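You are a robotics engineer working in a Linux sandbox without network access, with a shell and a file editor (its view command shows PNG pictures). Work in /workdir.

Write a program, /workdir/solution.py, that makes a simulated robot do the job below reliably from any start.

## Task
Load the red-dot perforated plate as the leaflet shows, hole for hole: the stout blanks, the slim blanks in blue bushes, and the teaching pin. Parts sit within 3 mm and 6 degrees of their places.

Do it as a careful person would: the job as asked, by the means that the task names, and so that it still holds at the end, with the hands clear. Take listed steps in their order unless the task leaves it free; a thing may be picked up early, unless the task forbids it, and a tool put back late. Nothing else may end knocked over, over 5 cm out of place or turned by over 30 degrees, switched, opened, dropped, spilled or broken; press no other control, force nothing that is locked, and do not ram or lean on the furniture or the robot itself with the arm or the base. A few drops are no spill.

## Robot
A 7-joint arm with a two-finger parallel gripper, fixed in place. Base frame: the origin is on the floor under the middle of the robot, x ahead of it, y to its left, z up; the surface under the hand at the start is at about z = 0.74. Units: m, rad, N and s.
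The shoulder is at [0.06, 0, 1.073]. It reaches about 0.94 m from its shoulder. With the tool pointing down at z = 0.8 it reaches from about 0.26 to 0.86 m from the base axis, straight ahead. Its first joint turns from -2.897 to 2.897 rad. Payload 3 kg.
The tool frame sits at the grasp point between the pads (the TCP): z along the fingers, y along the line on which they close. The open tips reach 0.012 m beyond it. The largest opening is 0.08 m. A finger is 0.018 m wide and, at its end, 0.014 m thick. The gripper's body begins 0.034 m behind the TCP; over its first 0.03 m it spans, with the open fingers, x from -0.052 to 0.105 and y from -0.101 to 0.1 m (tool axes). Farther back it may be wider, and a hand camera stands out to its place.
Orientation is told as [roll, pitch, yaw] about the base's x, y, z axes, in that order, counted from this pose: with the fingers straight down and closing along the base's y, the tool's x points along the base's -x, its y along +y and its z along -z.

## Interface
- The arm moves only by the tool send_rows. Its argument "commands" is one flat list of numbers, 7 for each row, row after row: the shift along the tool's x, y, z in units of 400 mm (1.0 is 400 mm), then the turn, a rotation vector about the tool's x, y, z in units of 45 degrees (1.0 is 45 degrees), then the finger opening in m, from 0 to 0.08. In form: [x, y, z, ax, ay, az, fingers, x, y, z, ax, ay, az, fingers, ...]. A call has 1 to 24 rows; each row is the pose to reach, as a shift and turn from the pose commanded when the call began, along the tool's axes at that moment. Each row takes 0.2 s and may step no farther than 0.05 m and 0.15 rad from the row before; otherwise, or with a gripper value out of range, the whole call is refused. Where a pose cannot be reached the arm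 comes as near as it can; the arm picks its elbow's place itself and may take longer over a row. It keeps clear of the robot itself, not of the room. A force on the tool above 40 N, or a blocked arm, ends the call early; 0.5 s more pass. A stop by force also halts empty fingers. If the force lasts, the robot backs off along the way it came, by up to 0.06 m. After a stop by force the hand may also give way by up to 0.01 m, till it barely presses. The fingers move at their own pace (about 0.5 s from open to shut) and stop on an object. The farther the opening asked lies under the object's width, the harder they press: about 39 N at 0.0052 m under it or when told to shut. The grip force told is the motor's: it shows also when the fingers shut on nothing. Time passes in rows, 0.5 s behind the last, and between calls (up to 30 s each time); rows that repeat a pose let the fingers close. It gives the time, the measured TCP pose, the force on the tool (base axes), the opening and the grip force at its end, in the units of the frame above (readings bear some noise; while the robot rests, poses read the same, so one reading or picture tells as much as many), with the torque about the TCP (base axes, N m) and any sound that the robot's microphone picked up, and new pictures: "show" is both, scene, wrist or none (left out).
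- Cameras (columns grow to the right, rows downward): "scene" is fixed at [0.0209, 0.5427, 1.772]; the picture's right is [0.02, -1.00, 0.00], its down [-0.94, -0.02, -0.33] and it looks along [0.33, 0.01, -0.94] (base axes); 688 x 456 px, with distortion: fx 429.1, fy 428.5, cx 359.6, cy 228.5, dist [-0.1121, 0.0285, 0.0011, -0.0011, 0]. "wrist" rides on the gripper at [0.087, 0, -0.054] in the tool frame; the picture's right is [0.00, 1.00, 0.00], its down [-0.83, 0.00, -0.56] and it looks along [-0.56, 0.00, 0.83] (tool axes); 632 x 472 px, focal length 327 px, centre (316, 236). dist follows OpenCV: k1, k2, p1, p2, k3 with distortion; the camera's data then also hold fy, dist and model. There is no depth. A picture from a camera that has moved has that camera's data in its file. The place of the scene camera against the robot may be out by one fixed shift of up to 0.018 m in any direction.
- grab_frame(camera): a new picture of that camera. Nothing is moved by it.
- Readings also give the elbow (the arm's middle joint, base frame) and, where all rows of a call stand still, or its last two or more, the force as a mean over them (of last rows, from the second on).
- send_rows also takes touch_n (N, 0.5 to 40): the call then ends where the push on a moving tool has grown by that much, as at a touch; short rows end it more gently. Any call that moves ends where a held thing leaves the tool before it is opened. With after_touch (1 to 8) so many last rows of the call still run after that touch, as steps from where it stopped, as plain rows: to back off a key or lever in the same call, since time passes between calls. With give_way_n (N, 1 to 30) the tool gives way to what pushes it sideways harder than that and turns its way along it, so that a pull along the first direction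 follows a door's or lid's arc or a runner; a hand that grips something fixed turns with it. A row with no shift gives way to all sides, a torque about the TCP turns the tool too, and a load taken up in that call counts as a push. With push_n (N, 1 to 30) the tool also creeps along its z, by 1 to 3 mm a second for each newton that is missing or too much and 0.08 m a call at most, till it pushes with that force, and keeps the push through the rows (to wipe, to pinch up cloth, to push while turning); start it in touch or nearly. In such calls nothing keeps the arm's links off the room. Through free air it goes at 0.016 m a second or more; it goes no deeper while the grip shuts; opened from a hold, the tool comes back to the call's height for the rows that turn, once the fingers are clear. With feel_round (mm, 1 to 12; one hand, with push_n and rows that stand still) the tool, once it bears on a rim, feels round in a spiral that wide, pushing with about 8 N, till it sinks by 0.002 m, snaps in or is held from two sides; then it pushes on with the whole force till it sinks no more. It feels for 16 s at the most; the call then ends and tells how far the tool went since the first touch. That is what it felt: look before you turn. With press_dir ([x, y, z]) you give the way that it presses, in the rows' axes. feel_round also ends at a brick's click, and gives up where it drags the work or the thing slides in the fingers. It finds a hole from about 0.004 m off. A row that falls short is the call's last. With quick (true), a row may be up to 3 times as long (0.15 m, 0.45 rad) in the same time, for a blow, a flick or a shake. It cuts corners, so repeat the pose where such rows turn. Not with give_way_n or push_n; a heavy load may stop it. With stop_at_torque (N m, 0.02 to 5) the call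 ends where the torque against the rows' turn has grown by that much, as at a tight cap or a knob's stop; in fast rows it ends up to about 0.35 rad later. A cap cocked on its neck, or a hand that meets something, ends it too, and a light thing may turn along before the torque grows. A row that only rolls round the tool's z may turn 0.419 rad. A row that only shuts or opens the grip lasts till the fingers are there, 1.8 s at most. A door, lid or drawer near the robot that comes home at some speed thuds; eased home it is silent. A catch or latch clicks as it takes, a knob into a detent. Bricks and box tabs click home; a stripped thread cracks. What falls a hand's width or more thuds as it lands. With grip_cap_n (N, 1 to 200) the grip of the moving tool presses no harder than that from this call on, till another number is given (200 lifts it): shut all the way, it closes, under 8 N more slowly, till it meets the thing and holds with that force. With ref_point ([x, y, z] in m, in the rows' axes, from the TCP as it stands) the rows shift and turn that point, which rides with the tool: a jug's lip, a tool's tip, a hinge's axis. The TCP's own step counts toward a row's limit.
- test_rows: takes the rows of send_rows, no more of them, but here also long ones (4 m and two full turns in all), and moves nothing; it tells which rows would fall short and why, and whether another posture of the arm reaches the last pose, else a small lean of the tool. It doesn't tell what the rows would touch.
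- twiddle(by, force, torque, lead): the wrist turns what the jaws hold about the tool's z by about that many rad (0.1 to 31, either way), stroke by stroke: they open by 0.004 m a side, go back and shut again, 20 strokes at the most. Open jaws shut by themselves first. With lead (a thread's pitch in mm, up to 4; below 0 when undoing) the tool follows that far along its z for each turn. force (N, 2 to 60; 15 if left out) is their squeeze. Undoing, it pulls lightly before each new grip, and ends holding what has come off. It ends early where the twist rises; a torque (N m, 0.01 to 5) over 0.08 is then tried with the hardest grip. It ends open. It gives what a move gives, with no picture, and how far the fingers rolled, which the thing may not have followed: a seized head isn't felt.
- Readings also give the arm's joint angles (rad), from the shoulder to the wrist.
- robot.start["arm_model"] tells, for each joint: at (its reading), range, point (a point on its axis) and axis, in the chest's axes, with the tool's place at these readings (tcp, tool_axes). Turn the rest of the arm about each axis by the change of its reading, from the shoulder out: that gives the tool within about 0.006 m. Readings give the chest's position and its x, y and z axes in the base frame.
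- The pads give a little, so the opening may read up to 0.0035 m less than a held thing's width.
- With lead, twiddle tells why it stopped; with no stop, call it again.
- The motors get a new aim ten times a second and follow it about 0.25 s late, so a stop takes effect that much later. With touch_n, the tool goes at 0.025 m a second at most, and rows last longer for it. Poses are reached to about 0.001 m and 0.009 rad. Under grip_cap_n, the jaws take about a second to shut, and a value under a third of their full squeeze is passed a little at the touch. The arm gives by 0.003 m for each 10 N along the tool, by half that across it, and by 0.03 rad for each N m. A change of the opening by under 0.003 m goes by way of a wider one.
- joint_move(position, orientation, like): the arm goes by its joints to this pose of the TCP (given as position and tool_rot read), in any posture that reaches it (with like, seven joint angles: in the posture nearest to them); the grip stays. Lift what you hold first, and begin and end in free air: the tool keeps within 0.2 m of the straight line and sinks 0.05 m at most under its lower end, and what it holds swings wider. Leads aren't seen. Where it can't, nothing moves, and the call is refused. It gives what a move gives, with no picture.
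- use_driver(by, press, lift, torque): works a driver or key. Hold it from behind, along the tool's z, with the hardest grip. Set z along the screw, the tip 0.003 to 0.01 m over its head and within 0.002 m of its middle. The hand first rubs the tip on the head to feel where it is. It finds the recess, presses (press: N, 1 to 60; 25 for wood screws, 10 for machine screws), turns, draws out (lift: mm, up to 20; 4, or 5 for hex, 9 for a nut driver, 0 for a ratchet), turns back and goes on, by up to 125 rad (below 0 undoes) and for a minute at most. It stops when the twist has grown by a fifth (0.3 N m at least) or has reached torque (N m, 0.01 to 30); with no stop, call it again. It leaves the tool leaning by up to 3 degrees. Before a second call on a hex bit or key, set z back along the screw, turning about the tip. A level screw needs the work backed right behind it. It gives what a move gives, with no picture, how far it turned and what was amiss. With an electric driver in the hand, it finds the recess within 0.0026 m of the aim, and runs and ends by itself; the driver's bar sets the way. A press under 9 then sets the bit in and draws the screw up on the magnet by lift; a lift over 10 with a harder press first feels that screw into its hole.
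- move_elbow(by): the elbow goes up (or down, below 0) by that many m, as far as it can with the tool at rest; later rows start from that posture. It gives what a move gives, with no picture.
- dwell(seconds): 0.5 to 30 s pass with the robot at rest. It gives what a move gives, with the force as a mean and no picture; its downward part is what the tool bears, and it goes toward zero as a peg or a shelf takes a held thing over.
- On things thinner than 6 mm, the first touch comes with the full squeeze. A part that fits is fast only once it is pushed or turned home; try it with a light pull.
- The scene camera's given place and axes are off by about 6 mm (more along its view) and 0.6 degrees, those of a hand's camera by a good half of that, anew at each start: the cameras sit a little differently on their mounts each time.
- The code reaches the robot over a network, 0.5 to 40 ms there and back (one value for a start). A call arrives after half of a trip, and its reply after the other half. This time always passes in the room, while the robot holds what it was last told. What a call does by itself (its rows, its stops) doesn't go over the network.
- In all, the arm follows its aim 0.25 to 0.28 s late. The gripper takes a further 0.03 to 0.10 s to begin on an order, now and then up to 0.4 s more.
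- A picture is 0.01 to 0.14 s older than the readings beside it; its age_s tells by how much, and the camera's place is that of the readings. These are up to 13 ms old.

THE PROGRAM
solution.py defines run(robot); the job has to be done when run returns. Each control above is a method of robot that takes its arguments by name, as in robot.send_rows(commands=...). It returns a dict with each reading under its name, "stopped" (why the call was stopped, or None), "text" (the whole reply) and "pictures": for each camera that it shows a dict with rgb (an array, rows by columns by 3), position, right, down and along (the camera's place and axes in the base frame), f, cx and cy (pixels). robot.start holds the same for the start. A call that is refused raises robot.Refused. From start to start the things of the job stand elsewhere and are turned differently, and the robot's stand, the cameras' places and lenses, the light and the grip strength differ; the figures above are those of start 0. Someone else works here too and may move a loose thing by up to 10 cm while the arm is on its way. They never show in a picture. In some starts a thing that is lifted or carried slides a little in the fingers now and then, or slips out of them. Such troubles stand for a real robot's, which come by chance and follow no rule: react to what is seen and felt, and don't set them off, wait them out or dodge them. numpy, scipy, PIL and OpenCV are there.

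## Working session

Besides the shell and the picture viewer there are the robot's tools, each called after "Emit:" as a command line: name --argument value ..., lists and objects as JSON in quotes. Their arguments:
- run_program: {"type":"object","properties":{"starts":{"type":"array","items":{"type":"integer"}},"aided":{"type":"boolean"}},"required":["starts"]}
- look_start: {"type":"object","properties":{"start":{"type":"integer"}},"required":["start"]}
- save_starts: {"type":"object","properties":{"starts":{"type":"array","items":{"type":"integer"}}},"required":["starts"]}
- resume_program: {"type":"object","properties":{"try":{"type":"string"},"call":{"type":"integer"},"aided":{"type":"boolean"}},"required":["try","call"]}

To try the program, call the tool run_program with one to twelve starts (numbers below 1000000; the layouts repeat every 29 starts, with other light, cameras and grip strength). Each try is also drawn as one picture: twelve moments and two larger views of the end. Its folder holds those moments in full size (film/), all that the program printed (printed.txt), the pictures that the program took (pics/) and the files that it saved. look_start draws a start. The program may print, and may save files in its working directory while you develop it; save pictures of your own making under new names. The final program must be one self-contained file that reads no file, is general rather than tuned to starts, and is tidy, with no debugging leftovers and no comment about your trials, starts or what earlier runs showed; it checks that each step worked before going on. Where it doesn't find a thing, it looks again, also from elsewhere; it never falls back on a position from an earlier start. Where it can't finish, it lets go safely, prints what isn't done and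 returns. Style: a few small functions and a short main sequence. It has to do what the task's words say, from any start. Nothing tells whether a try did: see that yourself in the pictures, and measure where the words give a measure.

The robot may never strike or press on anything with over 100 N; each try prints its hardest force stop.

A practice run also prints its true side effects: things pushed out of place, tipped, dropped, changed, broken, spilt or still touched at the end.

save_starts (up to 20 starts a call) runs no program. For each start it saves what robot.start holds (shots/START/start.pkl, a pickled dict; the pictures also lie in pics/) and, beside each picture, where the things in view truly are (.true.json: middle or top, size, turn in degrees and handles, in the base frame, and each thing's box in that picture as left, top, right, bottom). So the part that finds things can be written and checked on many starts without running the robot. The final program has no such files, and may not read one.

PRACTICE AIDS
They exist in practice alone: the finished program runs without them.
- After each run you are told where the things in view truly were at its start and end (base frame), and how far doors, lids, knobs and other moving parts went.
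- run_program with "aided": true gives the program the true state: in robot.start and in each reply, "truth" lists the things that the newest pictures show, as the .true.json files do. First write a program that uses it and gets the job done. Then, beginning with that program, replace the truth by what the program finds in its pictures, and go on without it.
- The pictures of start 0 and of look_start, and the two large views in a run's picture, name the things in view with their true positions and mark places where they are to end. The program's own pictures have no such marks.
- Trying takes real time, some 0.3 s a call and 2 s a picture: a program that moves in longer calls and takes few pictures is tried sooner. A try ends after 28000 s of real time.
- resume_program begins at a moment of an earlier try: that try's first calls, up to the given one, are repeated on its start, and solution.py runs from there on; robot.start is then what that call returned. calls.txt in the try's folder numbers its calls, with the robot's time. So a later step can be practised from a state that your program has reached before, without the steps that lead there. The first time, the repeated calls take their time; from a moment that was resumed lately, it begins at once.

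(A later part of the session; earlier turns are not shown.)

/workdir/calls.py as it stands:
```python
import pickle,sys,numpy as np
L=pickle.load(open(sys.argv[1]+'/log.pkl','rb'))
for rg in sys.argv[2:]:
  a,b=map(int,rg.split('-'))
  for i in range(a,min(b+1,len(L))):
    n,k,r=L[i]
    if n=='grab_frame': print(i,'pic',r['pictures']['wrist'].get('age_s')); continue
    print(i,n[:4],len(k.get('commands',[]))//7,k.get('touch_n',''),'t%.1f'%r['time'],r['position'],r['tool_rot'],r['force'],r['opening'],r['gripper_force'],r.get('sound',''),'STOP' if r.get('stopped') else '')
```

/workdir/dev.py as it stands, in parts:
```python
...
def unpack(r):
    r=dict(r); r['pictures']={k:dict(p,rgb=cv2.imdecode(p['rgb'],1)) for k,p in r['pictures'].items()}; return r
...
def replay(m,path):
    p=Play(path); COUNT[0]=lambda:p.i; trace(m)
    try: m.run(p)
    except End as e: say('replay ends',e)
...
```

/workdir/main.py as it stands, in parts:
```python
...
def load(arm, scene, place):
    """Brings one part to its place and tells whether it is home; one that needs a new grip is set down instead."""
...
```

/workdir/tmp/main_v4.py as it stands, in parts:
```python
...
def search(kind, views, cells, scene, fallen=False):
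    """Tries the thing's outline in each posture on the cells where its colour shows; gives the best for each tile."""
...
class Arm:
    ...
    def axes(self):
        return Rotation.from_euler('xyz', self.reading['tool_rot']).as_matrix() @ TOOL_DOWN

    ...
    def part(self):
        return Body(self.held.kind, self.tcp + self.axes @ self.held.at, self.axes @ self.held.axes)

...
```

Emit:
resume_program --try "017_start6" --call 265 --aided true

```text
start 6: the program ran to its end; ended at 1220 s after 380 calls; force stops 4, the hardest at 54 N; side effects: none; picture: runs/020_start6/film.png
truly, at the start (base frame, m): stout carbide blank middle [0.739, 0.46, 0.796], turned 82.0 degrees; stout carbide blank middle [0.732, 0.416, 0.796], turned 82.0 degrees; stout carbide blank middle [0.726, 0.373, 0.796], turned 82.0 degrees; teaching pin middle [0.455, 0.23, 0.781], turned -125.0 degrees; reducing bush middle [0.761, -0.318, 0.756], turned -45.0 degrees; slim carbide blank middle [0.756, -0.068, 0.786], turned 88.0 degrees; reducing bush middle [0.583, -0.17, 0.756], turned 111.0 degrees; slim carbide blank middle [0.755, -0.112, 0.786], turned 88.0 degrees; reducing bush middle [0.523, 0.217, 0.756], turned -146.0 degrees; slim carbide blank middle [0.753, -0.156, 0.786], turned 88.0 degrees; reducing bush middle [0.632, -0.059, 0.756], turned -161.0 degrees; slim carbide blank middle [0.751, -0.2, 0.786], turned 88.0 degrees; red-dot perforated plate middle [0.655, 0.135, 0.767], turned -90.0 degrees; wide blank holder middle [0.727, -0.133, 0.755], turned -92.0 degrees
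truly, at the end (base frame, m): stout carbide blank middle [0.65, 0.33, 0.747], turned 111.0 degrees; stout carbide blank middle [0.713, 0.134, 0.805], turned 57.0 degrees; stout carbide blank middle [0.714, 0.181, 0.805], turned 68.0 degrees; teaching pin middle [0.523, 0.163, 0.781], turned -137.0 degrees; reducing bush middle [0.761, -0.318, 0.756], turned -45.0 degrees; slim carbide blank middle [0.643, 0.204, 0.795], turned 67.0 degrees; reducing bush middle [0.583, -0.17, 0.756], turned 111.0 degrees; slim carbide blank middle [0.644, 0.158, 0.795], turned 77.0 degrees; reducing bush middle [0.643, 0.204, 0.775], turned 67.0 degrees; slim carbide blank middle [0.718, -0.047, 0.774], turned -166.0 degrees; reducing bush middle [0.644, 0.159, 0.775], turned -159.0 degrees; slim carbide blank middle [0.647, -0.036, 0.744], turned 93.0 degrees; red-dot perforated plate middle [0.655, 0.135, 0.767], turned -90.0 degrees; narrow blank holder middle [0.735, 0.438, 0.755], turned -98.0 degrees; leaflet middle [0.906, 0.037, 0.873], turned -87.0 degrees
Looking again: no stout is in sight and within reach.
Looking again: the stout is no longer where it was.
Looking again: the hand met something on its way to the stout.
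Looking again: the fingers did not close on the stout.
Looking again: the hand met something on its way to the stout.
Looking again: no stout is in sight and within reach.
Looking again: the stout is no longer where it was.
Looking again: the stout is no longer where it was.
Not done: no stout is home in row 6, column 6 from the red dot.
Not done: no bush is home in row 3, column 5 from the red dot.
Not done: no bush is home in row 3, column 7 from the red dot.
Not done: no slim is home in row 3, column 5 from the red dot.
Not done: no slim is home in row 3, column 7 from the red dot.
Not done: no pin is home in row 1, column 6 from the red dot.
```

Emit:
resume_program --try "017_start14" --call 254 --aided true

```text
start 14: the program ran to its end; ended at 1028 s after 289 calls; force stops 0; side effects: none; picture: runs/021_start14/film.png
truly, at the start (base frame, m): stout carbide blank middle [0.364, 0.774, 0.796], turned 97.0 degrees; stout carbide blank middle [0.369, 0.73, 0.796], turned 97.0 degrees; stout carbide blank middle [0.374, 0.686, 0.796], turned 97.0 degrees; teaching pin middle [0.185, 0.633, 0.781], turned -179.0 degrees; reducing bush middle [0.627, 0.152, 0.756], turned 132.0 degrees; slim carbide blank middle [0.654, 0.396, 0.786], turned 135.0 degrees; reducing bush middle [0.575, 0.254, 0.756], turned -49.0 degrees; slim carbide blank middle [0.685, 0.365, 0.786], turned 135.0 degrees; reducing bush middle [0.804, 0.458, 0.756], turned 27.0 degrees; slim carbide blank middle [0.716, 0.334, 0.786], turned 135.0 degrees; reducing bush middle [0.44, 0.29, 0.756], turned -3.0 degrees; slim carbide blank middle [0.748, 0.304, 0.786], turned 135.0 degrees
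truly, at the end (base frame, m): stout carbide blank middle [0.55, 0.529, 0.805], turned 110.0 degrees; stout carbide blank middle [0.518, 0.562, 0.805], turned 75.0 degrees; stout carbide blank middle [0.581, 0.496, 0.805], turned 81.0 degrees; teaching pin middle [0.498, 0.414, 0.796], turned -155.0 degrees; reducing bush middle [0.515, 0.464, 0.775], turned -165.0 degrees; slim carbide blank middle [0.451, 0.528, 0.795], turned 115.0 degrees; reducing bush middle [0.483, 0.496, 0.775], turned -40.0 degrees; reducing bush middle [0.548, 0.431, 0.775], turned 67.0 degrees; reducing bush middle [0.451, 0.528, 0.775], turned -34.0 degrees; narrow blank holder middle [0.366, 0.752, 0.755], turned -83.0 degrees
Looking again: no slim is in sight and within reach.
Looking again: no slim is in sight and within reach.
The plate is loaded.
```

```bash
cd /workdir; grep -vE "is_home|see_plate|find_panel|holder" runs/020_start6/trace.txt | cut -c1-200; python watch.py runs/020_start6 | cut -c1-200;  python - <<'EOF'
import pickle,glob,re
for p in ['runs/020_start6','runs/021_start14']:
    L=pickle.load(open(p+'/log.pkl','rb')); last=None
    for i,(n,k,r) in enumerate(L):
        s=[l for l in r.get('text','').split('\n') if 'stops so far' in l]
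        if s and s!=last: print(p,i,s,r.get('time'),r.get('stopped')); last=s
EOF
```

```text
[30 3.9s] calibrate plate(0.6554 0.1352 0.7792 ax 0.00 -0.00 1.00 s0.00) -90.06 mount [ 0.0069  0.0019 -0.0065 -0.0117  0.009   0.0012]
[34 0.0s] read_plan st36 st38 st40 bu14 bu16 bu18 bu20 sl14 sl16 sl18 sl20 pi5
[34 51.7s] find_things seats 12 empty 6 spot [0.4376 0.3274 0.7399]
    bush(0.7616 -0.3179 0.7395 ax -0.00 0.00 1.00 s0.89)
    bush(0.5833 -0.1695 0.7400 ax -0.00 0.00 1.00 s0.80)
    pin(0.5235 0.1632 0.7399 ax -0.00 -0.00 1.00 s0.88)
[34] MISHAP no stout is in sight and within reach
[64 4.0s] calibrate plate(0.6555 0.1351 0.7791 ax 0.00 -0.00 1.00 s0.00) -90.02 mount [ 0.007   0.002  -0.0064 -0.012   0.009   0.0018]
[64 77.0s] find_things seats 12 empty 6 spot [0.4376 0.3272 0.7398]
    bush(0.7618 -0.3180 0.7394 ax -0.00 0.00 1.00 s0.88)
    bush(0.5834 -0.1696 0.7398 ax -0.00 0.00 1.00 s0.81)
    pin(0.5235 0.1631 0.7397 ax -0.00 -0.00 1.00 s0.90)
    stout(0.5821 0.0461 0.7582 ax 1.00 0.00 -0.01 s0.42)
    slim(0.7276 -0.0850 0.7734 ax -0.25 0.97 -0.01 s0.56)
    slim(0.5959 0.7452 0.7472 ax -0.99 0.10 -0.05 s0.48)
[64 1.0s] plan stout(0.6821 0.0466 0.7577 ax -1.00 -0.00 0.01 s0.42) [56.8] pick [ 0.5983  0.0462  0.7682  0.0043 -0.6055] place [ 0.7161  0.0856  0.8386 -1.0146  0.9599] seat
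[69] MISHAP the stout is no longer where it was
[99 4.4s] calibrate plate(0.6553 0.1351 0.7799 ax 0.00 -0.00 1.00 s0.00) -90.02 mount [ 0.0073  0.0018 -0.0074 -0.0104  0.0099  0.0018]
[99 91.2s] find_things seats 12 empty 6 spot [0.4394 0.3272 0.7406]
    bush(0.7615 -0.3180 0.7407 ax -0.00 0.00 1.00 s0.86)
    bush(0.5834 -0.1696 0.7407 ax -0.00 0.00 1.00 s0.81)
    pin(0.5234 0.1632 0.7405 ax -0.00 -0.00 1.00 s0.91)
    stout(0.5825 0.2249 0.7588 ax 1.00 -0.01 0.01 s0.42)
    slim(0.5267 0.7456 0.7484 ax 1.00 0.09 -0.04 s0.52)
    slim(0.6080 -0.0380 0.7430 ax 0.99 0.10 0.05 s0.44)
[99 2.9s] plan stout(0.6825 0.2235 0.7595 ax -1.00 0.01 -0.01 s0.42) [57.0] pick [ 0.5986  0.2247  0.7691 -0.0143 -0.6183] place [ 0.716   0.0856  0.8395 -1.0145  0.9599] seat
   stop@106 stopped in row 5: the force on the tool changed by as much as was asked; the commanded pos [-0.3, 0.9, 0.2]
[106] MISHAP the hand met something on its way to the stout
[154 5.7s] calibrate plate(0.6553 0.1353 0.7795 ax 0.00 -0.00 1.00 s0.00) -90.06 mount [ 0.0072  0.0021 -0.0069 -0.0117  0.0092  0.0011]
[154 140.5s] find_things seats 12 empty 6 spot [0.4376 0.3275 0.7402]
    bush(0.7616 -0.3179 0.7399 ax -0.00 0.00 1.00 s0.87)
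    bush(0.5834 -0.1694 0.7402 ax -0.00 0.00 1.00 s0.83)
    pin(0.5234 0.1633 0.7403 ax -0.00 -0.00 1.00 s0.91)
    stout(0.5810 0.2247 0.7590 ax 1.00 -0.00 0.05 s0.50)
    stout(0.5972 0.1288 0.7843 ax -0.01 0.99 -0.12 s0.45)
    slim(0.7275 -0.0845 0.7744 ax -0.24 0.97 -0.01 s0.58)
    slim(0.5206 0.7452 0.7466 ax -0.98 0.15 -0.09 s0.55)
[154 0.9s] plan stout(0.5972 0.1288 0.7843 ax -0.01 0.99 -0.12 s0.45) [4.2] pick [0.5963 0.2129 0.7965 1.581  0.8212] place [ 0.7111  0.0865  0.8394  0.7856 -0.8727] seat
[166] MISHAP the fingers did not close on the stout
[216 5.7s] calibrate plate(0.6554 0.1352 0.7793 ax 0.00 -0.00 1.00 s0.00) -90.07 mount [ 0.0074  0.0016 -0.0068 -0.0103  0.0101  0.0017]
[216 151.9s] find_things seats 12 empty 6 spot [0.4376 0.3275 0.74  ]
    bush(0.7617 -0.3180 0.7399 ax -0.00 0.00 1.00 s0.87)
    bush(0.5834 -0.1695 0.7401 ax -0.00 0.00 1.00 s0.84)
    pin(0.5235 0.1632 0.7399 ax -0.00 -0.00 1.00 s0.88)
    stout(0.5821 0.2239 0.7589 ax 1.00 0.00 0.02 s0.48)
    stout(0.6901 0.1064 0.7798 ax -0.01 1.00 -0.01 s0.41)
    slim(0.7277 -0.0847 0.7737 ax -0.26 0.97 -0.01 s0.61)
    slim(0.6880 -0.0330 0.7419 ax -1.00 -0.06 0.00 s0.58)
[216 2.5s] plan stout(0.6895 0.2064 0.7783 ax 0.01 -1.00 0.01 s0.41) [44.0, 57.4] pick [ 0.69    0.1226  0.7964  1.5763 -0.5964] place [ 0.716   0.0857  0.8388 -1.0144  0.9599] seat
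   stop@220 stopped in row 5: the force on the tool passed its limit at 52 N (the readings are from af [0.5, -1.0, 2.2]
   stop@222 stopped in row 4: the force on the tool passed its limit at 50 N (the readings are from af [0.3, -0.4, 3.9]
   stop@223 stopped in row 4: the force on the tool passed its limit at 54 N (the readings are from af [0.5, 0.2, 4.0]
   stop@224 stopped in row 5: the force on the tool passed its limit at 49 N (the readings are from af [-0.4, -1.8, 5.6]
   stop@225 stopped in row 2: the force on the tool changed by as much as was asked; the commanded pos [-0.7, -0.4, 1.0]
[225] MISHAP the hand met something on its way to the stout
[274 4.9s] calibrate plate(0.6553 0.1352 0.7797 ax 0.00 -0.00 1.00 s0.00) -90.03 mount [ 0.0073  0.0022 -0.007  -0.012   0.0096  0.0016]
[274 106.2s] find_things seats 12 empty 6 spot [0.4394 0.3273 0.7404]
    bush(0.7617 -0.3178 0.7402 ax -0.00 0.00 1.00 s0.89)
    bush(0.5834 -0.1695 0.7404 ax -0.00 0.00 1.00 s0.83)
    pin(0.5233 0.1631 0.7402 ax -0.00 -0.00 1.00 s0.90)
    stout(0.6218 0.7467 0.7499 ax -0.98 0.11 -0.16 s0.42)
    slim(0.7275 -0.0848 0.7746 ax -0.24 0.97 -0.03 s0.60)
    slim(0.6875 -0.0338 0.7409 ax -1.00 -0.05 0.02 s0.51)
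[274] MISHAP no stout is in sight and within reach
[322 5.3s] calibrate plate(0.6554 0.1352 0.7788 ax 0.00 -0.00 1.00 s0.00) -90.03 mount [ 0.0067  0.0021 -0.0063 -0.0126  0.0082  0.0013]
[322 120.8s] find_things seats 12 empty 6 spot [0.4375 0.3273 0.7395]
    bush(0.7616 -0.3178 0.7392 ax -0.00 0.00 1.00 s0.88)
    bush(0.5835 -0.1695 0.7397 ax -0.00 0.00 1.00 s0.83)
    pin(0.5234 0.1631 0.7398 ax -0.00 -0.00 1.00 s0.90)
    stout(0.5999 0.2246 0.7582 ax 1.00 -0.01 0.01 s0.49)
    slim(0.7278 -0.0849 0.7734 ax -0.25 0.97 -0.01 s0.67)
    slim(0.7721 -0.2216 0.7435 ax -1.00 0.05 0.00 s0.64)
    slim(0.6876 -0.0323 0.7428 ax -1.00 -0.06 -0.00 s0.57)
[322 3.1s] plan stout(0.6999 0.2238 0.7594 ax -1.00 0.01 -0.01 s0.49) [inf, 57.3] pick [ 0.616   0.2245  0.768  -0.0078 -0.6229] place [ 0.716   0.0857  0.8384 -1.0145  0.9599] seat
[325] MISHAP the stout is no longer where it was
[373 5.5s] calibrate plate(0.6553 0.1351 0.7800 ax 0.00 -0.00 1.00 s0.00) -90.07 mount [ 0.0074  0.0022 -0.0073 -0.0114  0.0102  0.0017]
[373 161.3s] find_things seats 12 empty 6 spot [0.4375 0.3274 0.7407]
    bush(0.7615 -0.3179 0.7406 ax -0.00 0.00 1.00 s0.89)
    bush(0.5833 -0.1696 0.7406 ax -0.00 0.00 1.00 s0.82)
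    pin(0.5234 0.1631 0.7407 ax -0.00 -0.00 1.00 s0.90)
    stout(0.6083 0.2239 0.7593 ax 1.00 0.01 0.03 s0.44)
    slim(0.7277 -0.0846 0.7745 ax -0.26 0.97 -0.01 s0.62)
    slim(0.5843 0.1506 0.7563 ax -0.00 -1.00 0.04 s0.55)
[373 2.3s] plan stout(0.7082 0.2245 0.7619 ax -1.00 -0.01 -0.03 s0.44) [57.4] pick [ 0.6243  0.224   0.7692  0.0059 -0.6364] place [ 0.7159  0.0856  0.8395 -1.0146  0.9599] seat
[378] MISHAP the stout is no longer where it was
runs/020_start6
   224 t918 new place stout carbide blank [0.713, 0.137, 0.805] 58.0 3 tcp [0.699, 0.119, 0.86]
runs/020_start6 220 ['stops so far: 1, the hardest at 52 N'] 913.3 stopped in row 5: the force on the tool passed its limit at 52 N (the readings are from after the stop); the commanded pose is now the measured one
runs/020_start6 222 ['stops so far: 2, the hardest at 52 N'] 914.8 stopped in row 4: the force on the tool passed its limit at 50 N (the readings are from after the stop); the commanded pose is now the measured one
runs/020_start6 223 ['stops so far: 3, the hardest at 54 N'] 916.1 stopped in row 4: the force on the tool passed its limit at 54 N (the readings are from after the stop); the commanded pose is now the measured one
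runs/020_start6 224 ['stops so far: 4, the hardest at 54 N'] 917.5 stopped in row 5: the force on the tool passed its limit at 49 N (the readings are from after the stop); the commanded pose is now the measured one
```

View /workdir/runs/020_start6/film.png

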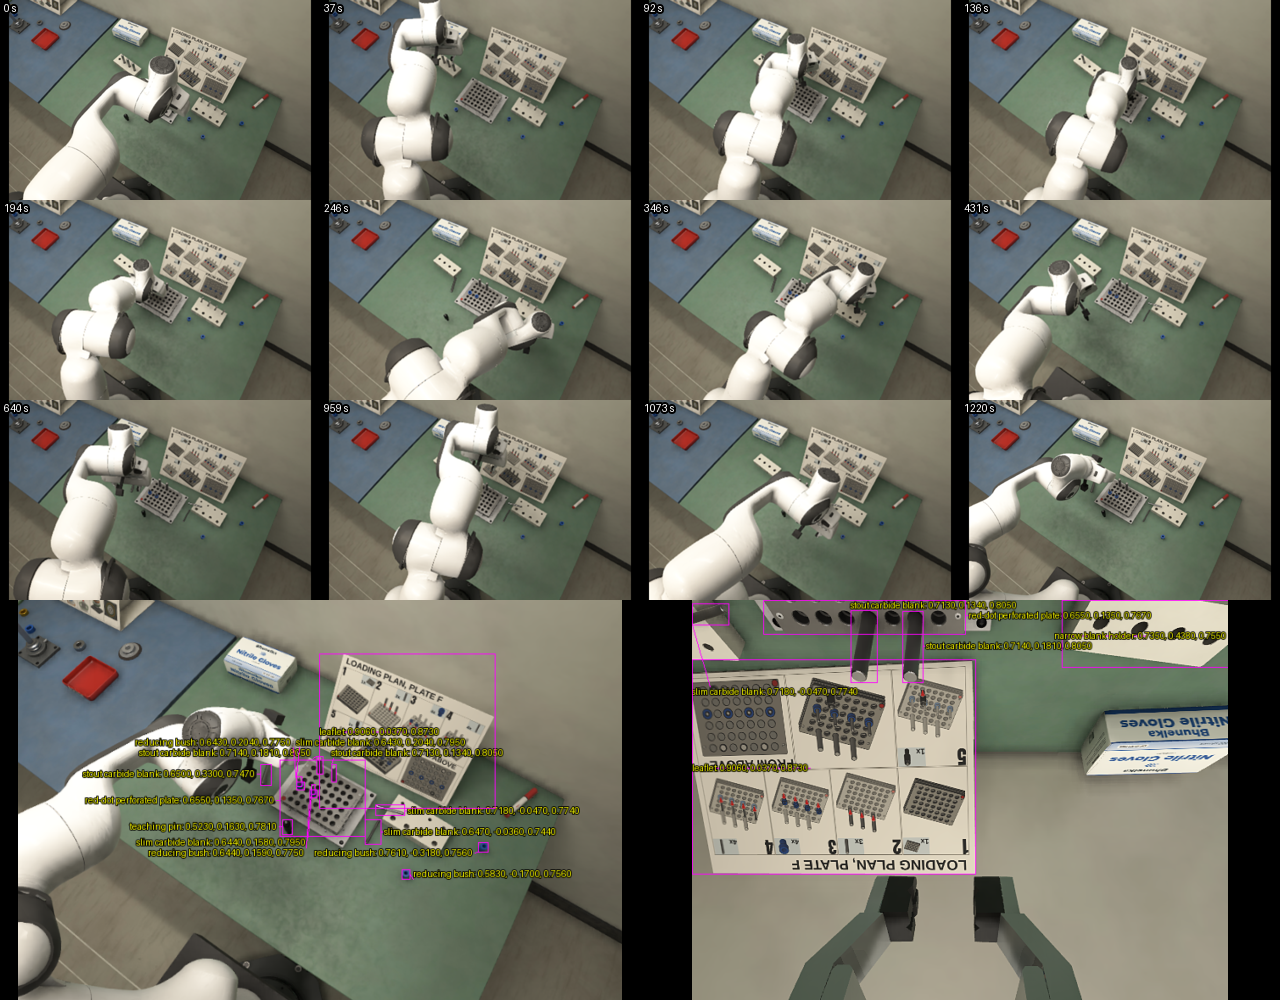

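```bash
cd /workdir; grep -vE "is_home|see_plate|find_panel|holder|calibrate" runs/021_start14/trace.txt | cut -c1-200; python watch.py runs/021_start14 | cut -c1-200; python verify.py runs/021_start14 runs/019_start0; cat sets.py
```

```text
[34 0.0s] read_plan st36 st38 st40 bu14 bu16 bu18 bu20 sl14 sl16 sl18 sl20 pi5
[34 68.9s] find_things seats 12 empty 5 spot [0.5205 0.1936 0.7403]
    bush(0.7834 0.4546 0.7404 ax -0.00 0.00 1.00 s0.90)
    pin(0.3688 0.5088 0.7618 ax -0.19 -0.97 -0.17 s0.87)
    stout(0.3746 0.6861 0.7464 ax -0.00 0.00 1.00 s0.83)
[34 1.3s] plan stout(0.3746 0.6861 0.7464 ax -0.00 0.00 1.00 s0.83) [0.0] pick [0.3746 0.6861 0.8324 1.7909 0.0001] place [0.5833 0.4966 0.8413 1.5092 0.    ] seat
[44 0.4s] pick held [-0.17  0.   86.75] 0.1 open 0.0135 grip 27.3
[47 0.3s] see_held [-0.44  0.15 86.85] 0.2 slid 0.3 best [0.8 0.8]
[51 0.0s] lower_in True foot-seat [-0.28  0.08  0.43] force [0.9, 0.3, 2.1]
[54 1.2s] plan bush(0.7834 0.4546 0.7404 ax -0.00 0.00 1.00 s0.90) [1.8] pick [ 0.782   0.4536  0.7726  0.611  -0.3491] place [ 0.5496  0.4289  0.7965  1.5713 -0.3491] seat
[67 0.4s] pick held [ 9.06  0.   30.99] -20.2 open 0.0195 grip 27.1
[70 0.3s] see_held [ 9.51  0.09 30.68] -20.2 slid 0.6 best [0.8  0.31]
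[74 0.0s] lower_in True foot-seat [-0.25  0.45  5.21] force [2.9, -1.3, 1.0]
[77] MISHAP no slim is in sight and within reach
[107 57.0s] find_things seats 12 empty 3 spot [0.5207 0.1964 0.7402]
    pin(0.3687 0.5088 0.7614 ax -0.18 -0.97 -0.16 s0.87)
    slim(0.6430 0.3911 0.7741 ax -0.64 0.75 0.15 s0.56)
    slim(0.0786 0.9207 0.7467 ax -0.76 -0.64 -0.07 s0.48)
[107 3.4s] plan slim(0.5915 0.4510 0.7863 ax 0.64 -0.75 -0.15 s0.56) [4.9, inf] pick [ 0.6332  0.4024  0.7867 -0.8604  0.8506] place [ 0.5157  0.4597  0.8195  1.1418 -0.8727] seat
[122 0.4s] pick held [41.69  0.   48.43] -51.0 open 0.0073 grip 27.1
[126 0.2s] see_held [41.6   0.43 48.15] -51.0 slid 0.5 best [0.55 0.55]
[128 0.0s] lower_in True foot-seat [-1.42  0.22  0.71] force [-0.2, 0.1, -1.1]
[131] MISHAP no slim is in sight and within reach
[161 58.9s] find_things seats 12 empty 2 spot [0.5206 0.1938 0.7396]
    pin(0.3688 0.5088 0.7615 ax -0.19 -0.97 -0.17 s0.87)
    slim(0.7133 0.3256 0.7733 ax -0.88 0.48 0.00 s0.71)
[161 0.9s] plan slim(0.7133 0.3256 0.7733 ax -0.88 0.48 0.00 s0.71) [inf, 3.4] pick [0.6568 0.3567 0.7861 2.6379 0.7831] place [ 0.5488  0.4275  0.8191  1.2714 -0.7854] seat
[175 0.4s] pick held [36.87 -0.   54.09] -46.3 open 0.0069 grip 27.2
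[179 0.2s] see_held [37.45 -0.16 53.97] -46.3 slid 0.6 best [0.74 0.59]
[181 0.0s] lower_in True foot-seat [-0.05  0.16 -0.04] force [0.2, 0.1, -0.4]
[184 2.6s] plan pin(0.3688 0.5088 0.7615 ax -0.19 -0.97 -0.17 s0.87) [6.1] pick [ 0.3582  0.4543  0.7568  1.3784 -0.0858] place [0.5332 0.1865 0.7547 2.618  0.0873] pin(0.4851 0.2143 0.7497 ax 0.87 -0
[198 0.5s] pick held [-56.08  -0.    -0.51] 95.4 open 0.0202 grip 26.8
[200 0.4s] see_held [-55.82  -0.03  -1.16] 95.4 slid 0.7 best [0.61 0.61]
   stop@203 stopped in row 5: the force on the tool changed by as much as was asked; the commanded pos [0.5, -0.6, -0.5]
[236 43.2s] find_things seats 12 empty 1 spot [0.218  0.4739 0.74  ]
    pin(0.4837 0.2128 0.7512 ax 0.87 -0.50 -0.01 s0.93)
[236 1.4s] plan pin(0.4837 0.2128 0.7512 ax 0.87 -0.50 -0.01 s0.93) [3.4] pick [ 0.5351  0.1833  0.7565 -0.5207  0.7074] place [ 0.4998  0.4101  0.8142  1.4043 -0.8727] seat
[247 0.6s] pick held [41.77 -0.   41.74] -50.2 open 0.0202 grip 27.3
[251 0.4s] see_held [42.11  0.1  41.68] -50.3 slid 0.4 best [0.72 0.5 ]
   stop@254 stopped in row 4: the force on the tool changed by as much as was asked; the commanded pos [-1.4, -2.0, 0.6]
   stop@255 stopped in row 4: it sank and bears again, or is held from two sides; the commanded pose i [1.0, -0.2, 0.7]
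[255 0.1s] lower_in True foot-seat [-3.04  0.33 -0.04] force [1.0, -0.2, 0.7]
[289 20.3s] find_things seats 12 empty 0 spot [0.2194 0.4741 0.7401]
runs/021_start14
   35 t532 new place box of nitrile gloves [0.41, 1.011, 0.773] -41.0 0 tcp [0.374, 0.687, 1.021]
   55 t566 new place marker pen [1.075, 0.346, 0.749] 25.0 0 tcp [0.782, 0.454, 0.901]
   74 t592 in hand reduci [ 2.9  0.4 16.4] -> [ 3.7  0.2 15.8] tilt 0 2 pitch 20 z 0.796 0.0188 27.3
   123 t698 in hand slim c [10.6  0.  23. ] -> [10.8  0.2 23.6] tilt 81 149 pitch 19 z 0.890 0.0073 26.9
   124 t701 in hand slim c [10.8  0.2 23.6] -> [10.5  0.5 23.3] tilt 149 179 pitch 51 z 0.890 0.0073 27.1
   129 t710 new place slim carbide blank [0.516, 0.464, 0.795] 56.0 180 tcp [0.511, 0.454, 0.819]
   176 t812 in hand slim c [ 8.  -0.1 25.1] -> [ 8.4  0.  25.6] tilt 90 12 pitch 32 z 0.891 0.0069 27.3
   177 t814 in hand slim c [ 8.4  0.  25.6] -> [ 8.   0.2 25.5] tilt 12 1 pitch 46 z 0.890 0.0069 26.7
   182 t823 new place slim carbide blank [0.55, 0.432, 0.795] 62.0 0 tcp [0.546, 0.419, 0.819]
   199 t851 in hand teachi [-15.6   0.7   2.6] -> [-15.1  -0.3   2.4] tilt 99 88 pitch 6 z 0.813 0.0202 26.7
   204 t858 new place teaching pin [0.519, 0.192, 0.751] 60.0 90 tcp [0.534, 0.187, 0.754]
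   248 t960 in hand teachi [ 9.8 -0.1 16.2] -> [ 9.5 -0.1 16.5] tilt 90 23 pitch 27 z 0.873 0.0202 26.9
   249 t962 in hand teachi [ 9.5 -0.1 16.5] -> [ 9.5  0.2 16.6] tilt 23 1 pitch 50 z 0.874 0.0202 27.3
   255 t981 in hand teachi [ 9.7  0.6 16.3] -> [10.1  0.2 16. ] tilt 0 2 pitch 50 z 0.814 0.0202 27.0
   256 t983 new place teaching pin [0.498, 0.414, 0.796] -155.0 0 tcp [0.497, 0.408, 0.814]
runs/021_start14 [('re', 14, np.float64(1.2), 0.775, 0), ('re', 16, np.float64(0.7), 0.775, 0), ('re', 18, np.float64(1.1), 0.775, 0), ('re', 20, np.float64(0.6), 0.775, 0), ('sl', 14, np.float64(1.2), 0.795, 0), ('sl', 16, np.float64(0.7), 0.795, 0), ('sl', 18, np.float64(1.1), 0.795, 180), ('sl', 20, np.float64(1.6), 0.795, 0), ('st', 36, np.float64(0.4), 0.805, 0), ('st', 38, np.float64(0.2), 0.805, 0), ('st', 40, np.float64(1.1), 0.805, 0), ('te', 5, np.float64(0.5), 0.796, 0)] max off 1.6 max tilt 180
runs/019_start0 OK max off 1.5 max tilt 0
"""rounds of pictures with truth, from aided logs"""
import sys,pickle,glob,os,re,numpy as np,main as m,dev,rounds
K={'stout':'stout','slim':'slim','reducing':'bush','teaching':'pin','wide':'wide holder','narrow':'narrow holder'}
PLAN=[('stout',h) for h in (36,38,40)]+[(k,h) for k in('bush','slim') for h in (14,16,18,20)]+[('pin',5)]
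def extract(path):
    L=pickle.load(open(path+'/log.pkl','rb')); name=path.rstrip('/').split('/')[-1]
    ends=[int(x) for x in re.findall(r'^\[(\d+) [\d.]+s\] calibrate',open(path+'/trace.txt').read(),re.M)]
    for end in ends:
        idx=[i for i in range(end+1) if L[i][0]=='grab_frame'][-14:]
        if end==ends[0]: idx+=[i for i in range(end+1,end+5) if L[i][0]=='grab_frame']
        shots=[]
        for i in idx:
            j=i
            while 'position' not in L[j][2]: j-=1
            shots.append(({k:v for k,v in L[j][2].items() if k not in('pictures','truth')},L[i][2]['pictures']['wrist']))
        T=[]
        for i in range(idx[-1],idx[0]-1,-1):
            for t in L[i][2].get('truth') or []:
                if not any(t['name']==o['name'] and np.linalg.norm(np.subtract(t['centre'],o['centre']))<0.006 for o in T): T.append(t)
        pickle.dump((shots,T),open('sets/%s_%d.pkl'%(name,end),'wb'))
def get(f):
    shots,T=pickle.load(open(f,'rb')); V=[]
    for r,p in shots:
        a=rounds.A(r); V.append(m.View(dev.unpack({'pictures':{'wrist':p}})['pictures']['wrist'],a))
    s=m.Scene(plan=PLAN); c=f.replace('.pkl','.cal')
    if os.path.exists(c):
        pl,a.mount,a.gain,pn=pickle.load(open(c,'rb')); s.plate=m.Body('plate',*pl); s.leaflet=m.Body('leaflet',*pn)
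        for v in V: v.remount(a.mount); v.rgb=v.raw*a.gain
    else:
        s.plate=m.calibrate(a,V,None); s.leaflet=m.replace(m.find_panel(V,s.plate),kind='leaflet')
        pickle.dump(((s.plate.at,s.plate.axes),a.mount,a.gain,(s.leaflet.at,s.leaflet.axes)),open(c,'wb'))
    first=glob.glob(f.rsplit('_',1)[0]+'_3[012].pkl')[0]
    s.first_views=V
    if first!=f:
        s.first_views=get(first)[1]
        for v in s.first_views: v.remount(a.mount)
    return s,V,T
def compare(s,T):
    out=[]; B=s.holders+s.loose+s.seated; used=set()
    for t in T:
        k=K.get(t['name'].split()[0])
        if not k: continue
        c=np.array(t['centre']); cand=[(np.linalg.norm((b.middle-c)[:2 if 'holder' in k else 3]),i) for i,b in enumerate(B) if b.kind==k]
        d,i=min(cand,default=(1,0))
        if d<0.004:
            used.add(i)
            tilt=np.degrees(np.arccos(B[i].axes[2,2].clip(-1,1)))
            if k in m.PARTS and (t['tilt']>3 or min(abs(tilt-t['tilt']),abs(180-tilt-t['tilt']) if k not in m.INK else 99)>4 or B[i].score and B[i].score<0.6): out.append('%s ok(tilt %d/%d d%.1f s%.2f)'%(k,t['tilt'],tilt,d*1000,B[i].score))
        else: out.append('MISSING %s %s tilt %s (d%.0f)'%(k,t['centre'],t['tilt'],d*1000))
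    for i,b in enumerate(B):
        if i not in used: out.append('FALSE '+dev.B(b))
    return out
if __name__=='__main__':
    import time
    if sys.argv[1]=='x':
        os.makedirs('sets',exist_ok=True)
        for p in sys.argv[2:]: extract(p)
    else:
        for f in sys.argv[1:]:
            s,V,T=get(f); t=time.process_time(); m.find_things(V,s)
            print(f[5:-4],'%.0fs'%(time.process_time()-t),'filled',len(s.filled),'; '.join(compare(s,T)),flush=True)
```

```bash
cd /workdir; cat runs/01[5689]*/trace.txt runs/021*/trace.txt | grep " plan " | python -c "
import sys,re
c=sorted(min(eval(re.search(r'\) (down [\d.]+ )?(\[[^\]]*\]) pick',l).group(2),{'inf':99})) for l in sys.stdin); print(len(c),c[-25:])"
cat > close.py <<'EOF'
"""close-range scores in pick, by replay"""
import sys,importlib.util,dev,io,numpy as np
spec=importlib.util.spec_from_file_location('mv',sys.argv[1]); m=importlib.util.module_from_spec(spec); sys.modules['mv']=m; spec.loader.exec_module(m)
r0=m.refit; p0=m.pick; inside=[0]; out=[]
def refit(b,v,*a):
    r=r0(b,v,*a)
    if inside[0]: out.append('%.2f'%r.score)
    return r
def pick(arm,scene,part,pose):
    inside[0]=1; out.clear()
    try: p0(arm,scene,part,pose)
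    finally: inside[0]=0; print(part.kind,'%.2f'%part.axes[2,2],'%.2f'%part.score,*out,flush=True)
m.refit=refit; m.pick=pick; dev.OUT[0]=io.StringIO()
dev.replay(m,sys.argv[2])
EOF
(python close.py tmp/main_v4.py runs/021_start14 > tmp/c21.txt; python close.py tmp/main_v4.py runs/018_start19 >> tmp/c21.txt ) & timeout 560 python close.py tmp/main_v4.py runs/020_start6; wait; cat tmp/c21.txt
```

```text
Traceback (most recent call last):
  File "<string>", line 3, in <module>
    c=sorted(min(eval(re.search(r'\) (down [\d.]+ )?(\[[^\]]*\]) pick',l).group(2),{'inf':99})) for l in sys.stdin); print(len(c),c[-25:])
  File "<string>", line 3, in <genexpr>
    c=sorted(min(eval(re.search(r'\) (down [\d.]+ )?(\[[^\]]*\]) pick',l).group(2),{'inf':99})) for l in sys.stdin); print(len(c),c[-25:])
                      ^^^^^^^^^^^^^^^^^^^^^^^^^^^^^^^^^^^^^^^^^^^^^^^^^^^^^^^^^
AttributeError: 'NoneType' object has no attribute 'group'
Traceback (most recent call last):
  File "/workdir/close.py", line 14, in <module>
    dev.replay(m,sys.argv[2])
    ~~~~~~~~~~^^^^^^^^^^^^^^^
  File "/workdir/dev.py", line 71, in replay
    p=Play(path); COUNT[0]=lambda:p.i; trace(m)
  File "/workdir/dev.py", line 20, in __init__
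    def __init__(s,path): s.log=pickle.load(open(path,'rb')); s.start=unpack(s.log[0][2]); s.i=0
                                            ~~~~^^^^^^^^^^^
IsADirectoryError: [Errno 21] Is a directory: 'runs/021_start14'
Traceback (most recent call last):
  File "/workdir/close.py", line 14, in <module>
    dev.replay(m,sys.argv[2])
    ~~~~~~~~~~^^^^^^^^^^^^^^^
  File "/workdir/dev.py", line 71, in replay
    p=Play(path); COUNT[0]=lambda:p.i; trace(m)
  File "/workdir/dev.py", line 20, in __init__
    def __init__(s,path): s.log=pickle.load(open(path,'rb')); s.start=unpack(s.log[0][2]); s.i=0
                                            ~~~~^^^^^^^^^^^
IsADirectoryError: [Errno 21] Is a directory: 'runs/020_start6'
Traceback (most recent call last):
  File "/workdir/close.py", line 14, in <module>
    dev.replay(m,sys.argv[2])
    ~~~~~~~~~~^^^^^^^^^^^^^^^
  File "/workdir/dev.py", line 71, in replay
    p=Play(path); COUNT[0]=lambda:p.i; trace(m)
  File "/workdir/dev.py", line 20, in __init__
    def __init__(s,path): s.log=pickle.load(open(path,'rb')); s.start=unpack(s.log[0][2]); s.i=0
                                            ~~~~^^^^^^^^^^^
IsADirectoryError: [Errno 21] Is a directory: 'runs/018_start19'
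```

```bash
cd /workdir; cat runs/01[5689]*/trace.txt runs/021*/trace.txt | grep "\] plan " | python -c "
import sys,re
c=sorted(min(eval(x.group(1),{'inf':99})) for l in sys.stdin if (x:=re.search(r' (\[[^\]]*\]) pick',l))); print(len(c),c[-25:])"
sed -i "s|dev.replay(m,sys.argv\[2\])|dev.replay(m,sys.argv[2]+'/log.pkl')|" close.py
(python close.py tmp/main_v4.py runs/021_start14 > tmp/c21.txt; python close.py tmp/main_v4.py runs/018_start19 >> tmp/c21.txt ) & timeout 560 python close.py tmp/main_v4.py runs/020_start6; wait; cat tmp/c21.txt
```

```text
153 [2.7, 3.1, 3.3, 3.3, 3.4, 3.4, 3.4, 3.4, 3.5, 3.7, 3.8, 3.9, 4.9, 5.6, 5.8, 6.1, 6.1, 8.4, 8.7, 8.9, 9.6, 25.3, 31.3, 33.8, 34.7]
Looking again: no stout is in sight and within reach.
stout 0.01 0.42 0.30 0.30 0.27
Looking again: a stout is no longer where it was.
stout -0.01 0.42 0.49 0.49 0.36 0.39
Looking again: the hand met something on its way to the stout.
stout -0.12 0.45 0.41 0.41 0.37 0.36
Still running in the background as job /tmp/bash_jobs.1000/4321aea867ee (pid 5634).
```

```bash
cd /workdir; grep -E "\] plan .*(25\.3|31\.3|33\.8|34\.7)[],]" runs/01[5689]*/trace.txt runs/021*/trace.txt | cut -c1-300; sleep 200; cat tmp/c21.txt; cat /tmp/bash_jobs.1000/4321aea867ee/stdout | tail -8
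```

```text
runs/016_start18/trace.txt:[366 1.1s] plan bush(0.6627 0.5126 0.7404 ax -0.00 0.00 1.00 s0.83) [25.3] pick [ 0.6627  0.5126  0.7729  0.7548 -0.    ] place [0.5143 0.5374 0.7943 1.819  0.    ] seat
runs/018_start15/trace.txt:[172 1.4s] plan bush(0.7859 0.0386 0.7397 ax -0.00 -0.00 1.00 s0.87) [33.8] pick [ 0.7855  0.0386  0.7721  0.0031 -0.0874] place [ 0.6432  0.0158  0.7943  1.1778 -0.0873] seat
runs/018_start15/trace.txt:[207 1.5s] plan bush(0.7856 0.0385 0.7401 ax -0.00 0.00 1.00 s0.75) [34.7] pick [0.785  0.039  0.7725 2.403  0.1746] place [0.6422 0.0165 0.7954 2.7777 0.1745] seat
runs/018_start19/trace.txt:[197 1.6s] plan bush(0.7798 0.0335 0.7401 ax -0.00 -0.00 1.00 s0.81) [31.3] pick [0.7794 0.0335 0.7725 3.1965 0.0874] place [ 0.6431 -0.0833  0.7947  1.1074  0.0873] seat
stout 1.00 0.83 0.73 0.73 0.76 0.74
bush 1.00 0.90 0.88 0.88 0.90 0.84
Looking again: no slim is in sight and within reach.
slim -0.15 0.56 0.87 0.87 0.87 0.89
Looking again: no slim is in sight and within reach.
slim 0.00 0.71 0.88 0.88 0.78 0.84
pin -0.17 0.87 0.83 0.83 0.78 0.78
pin -0.01 0.93 0.92 0.92 0.92 0.94
The plate is loaded.
stout 1.00 0.73 0.71 0.71 0.72 0.74
stout 1.00 0.71 0.62 0.62 0.66 0.68
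stout 1.00 0.73 0.69 0.69 0.76 0.76
bush 1.00 0.80 0.85 0.85 0.86 0.87
bush 1.00 0.83 0.85 0.85 0.01
Looking again: a bush is no longer where it was.
bush 1.00 0.80 0.85 0.85 0.87 0.89
bush 1.00 0.86 0.84 0.84 0.87 0.87
bush 1.00 0.81 0.78 0.78 0.80 0.80
slim 1.00 0.70 0.54 0.54 0.68 0.58
slim 1.00 0.68 0.58 0.58 0.50 0.56
slim 1.00 0.61 0.55 0.55 0.47 0.52
slim 1.00 0.56 0.50 0.50 0.59 0.54
Looking again: the slim is not in the fingers.
slim 1.00 0.57 0.59 0.59 0.49 0.52
pin 1.00 0.91 0.83 0.83 0.86 0.86
The plate is loaded.
slim 1.00 0.70 0.54 0.54 0.68 0.58
slim 1.00 0.68 0.58 0.58 0.50 0.56
slim 1.00 0.61 0.55 0.55 0.47 0.52
slim 1.00 0.56 0.50 0.50 0.59 0.54
Looking again: the slim is not in the fingers.
slim 1.00 0.57 0.59 0.59 0.49 0.52
pin 1.00 0.91 0.83 0.83 0.86 0.86
The plate is loaded.
```

```bash
cd /workdir; python calls.py runs/018_start15 172-178 207-222 | cut -c1-200; python - <<'EOF'
import pickle,dev,cv2,numpy as np
L=pickle.load(open('runs/018_start15/log.pkl','rb'))
ims=[dev.unpack(L[i][2])['pictures']['wrist']['rgb'] for i in range(173,215) if L[i][0]=='grab_frame' and (i<178 or i>207)]
print(len(ims))
ims=ims[:4]
cv2.imwrite('tmp/a.png',np.vstack([np.hstack(ims[:2]),np.hstack(ims[2:4])])[...,::-1])
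for i,(n,k,r) in enumerate(L):
    for t in r.get('truth') or []:
        if t['name']=='leaflet' and i%40<2: print(i,t['centre'],t['yaw'],t['size'])
EOF
```

```text
172 pic 0.027
173 send 11  t306.5 [0.7874, 0.0367, 0.9018] [0.0, -0.094, 0.002] [0.7, -0.6, -0.2] 0.029 0.0  
174 send 3  t307.6 [0.7849, 0.0395, 0.8819] [0.0, -0.089, 0.002] [-0.4, 0.1, 0.4] 0.029 0.0  
175 pic 0.048
176 send 6  t309.5 [0.7847, 0.0396, 0.8125] [0.0, -0.089, 0.002] [0.1, 0.1, -0.3] 0.029 0.0  
177 pic 0.054
178 send 7  t311.6 [0.7837, 0.0386, 0.8615] [0.0, -0.089, 0.002] [-0.7, 0.3, -0.1] 0.029 0.1  
207 pic 0.046
208 send 20  t384.6 [0.787, 0.037, 1.0469] [-0.002, 0.171, 2.407] [-0.2, 0.4, -0.2] 0.0285 0.2  
209 send 11  t387.4 [0.7843, 0.0388, 0.883] [-0.002, 0.171, 2.407] [0.5, -0.2, 0.3] 0.0285 0.0  
210 pic 0.031
211 send 6  t389.2 [0.7854, 0.0402, 0.8143] [-0.002, 0.171, 2.407] [0.4, -0.3, -0.7] 0.0285 0.1  
212 pic 0.04
213 send 3  t390.5 [0.7845, 0.0392, 0.8129] [-0.002, 0.171, 2.407] [-0.2, -0.5, 0.5] 0.0285 0.1  
214 send 10 5 t393.0 [0.7858, 0.0394, 0.7759] [-0.002, 0.171, 2.407] [-0.8, 0.1, 0.0] 0.0285 0.1  
215 send 3  t394.1 [0.7849, 0.0386, 0.7734] [-0.002, 0.171, 2.407] [-0.1, 0.2, 0.3] 0.0285 0.0  
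216 send 3  t395.2 [0.7855, 0.0394, 0.7722] [-0.002, 0.171, 2.407] [0.7, 0.2, 0.2] 0.0285 0.1  
217 send 5  t396.9 [0.7855, 0.0394, 0.7722] [-0.002, 0.171, 2.407] [-0.3, -1.1, 0.6] 0.0203 21.0  
218 send 7  t398.9 [0.7846, 0.0385, 0.8056] [-0.002, 0.171, 2.407] [-0.5, -0.2, -0.4] 0.0203 21.2  
219 send 12  t401.9 [0.6426, 0.0178, 0.9191] [0.002, 0.173, 2.773] [-0.9, -0.6, -1.2] 0.0203 20.8  
220 send 6  t403.6 [0.6449, 0.0162, 0.8453] [0.002, 0.173, 2.773] [0.5, 0.1, 0.0] 0.0203 21.0  
221 pic 0.028
222 send 8 6 t406.0 [0.6401, 0.0179, 0.8182] [0.002, 0.173, 2.773] [0.5, 0.6, -0.7] 0.0203 21.4  
4
40 [0.924, 0.095, 0.873] -93.0 [0.42, 0.193, 0.265]
41 [0.924, 0.095, 0.873] -93.0 [0.42, 0.193, 0.265]
80 [0.924, 0.095, 0.873] -93.0 [0.42, 0.193, 0.265]
81 [0.924, 0.095, 0.873] -93.0 [0.42, 0.193, 0.265]
120 [0.924, 0.095, 0.873] -93.0 [0.42, 0.193, 0.265]
121 [0.924, 0.095, 0.873] -93.0 [0.42, 0.193, 0.265]
160 [0.924, 0.095, 0.873] -93.0 [0.42, 0.193, 0.265]
161 [0.924, 0.095, 0.873] -93.0 [0.42, 0.193, 0.265]
200 [0.924, 0.095, 0.873] -93.0 [0.42, 0.193, 0.265]
201 [0.924, 0.095, 0.873] -93.0 [0.42, 0.193, 0.265]
240 [0.924, 0.095, 0.873] -93.0 [0.42, 0.193, 0.265]
241 [0.924, 0.095, 0.873] -93.0 [0.42, 0.193, 0.265]
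280 [0.924, 0.095, 0.873] -93.0 [0.42, 0.193, 0.265]
281 [0.924, 0.095, 0.873] -93.0 [0.42, 0.193, 0.265]
320 [0.924, 0.095, 0.873] -93.0 [0.42, 0.193, 0.265]
321 [0.924, 0.095, 0.873] -93.0 [0.42, 0.193, 0.265]
360 [0.924, 0.095, 0.873] -93.0 [0.42, 0.193, 0.265]
361 [0.924, 0.095, 0.873] -93.0 [0.42, 0.193, 0.265]
400 [0.924, 0.095, 0.873] -93.0 [0.42, 0.193, 0.265]
401 [0.924, 0.095, 0.873] -93.0 [0.42, 0.193, 0.265]
```

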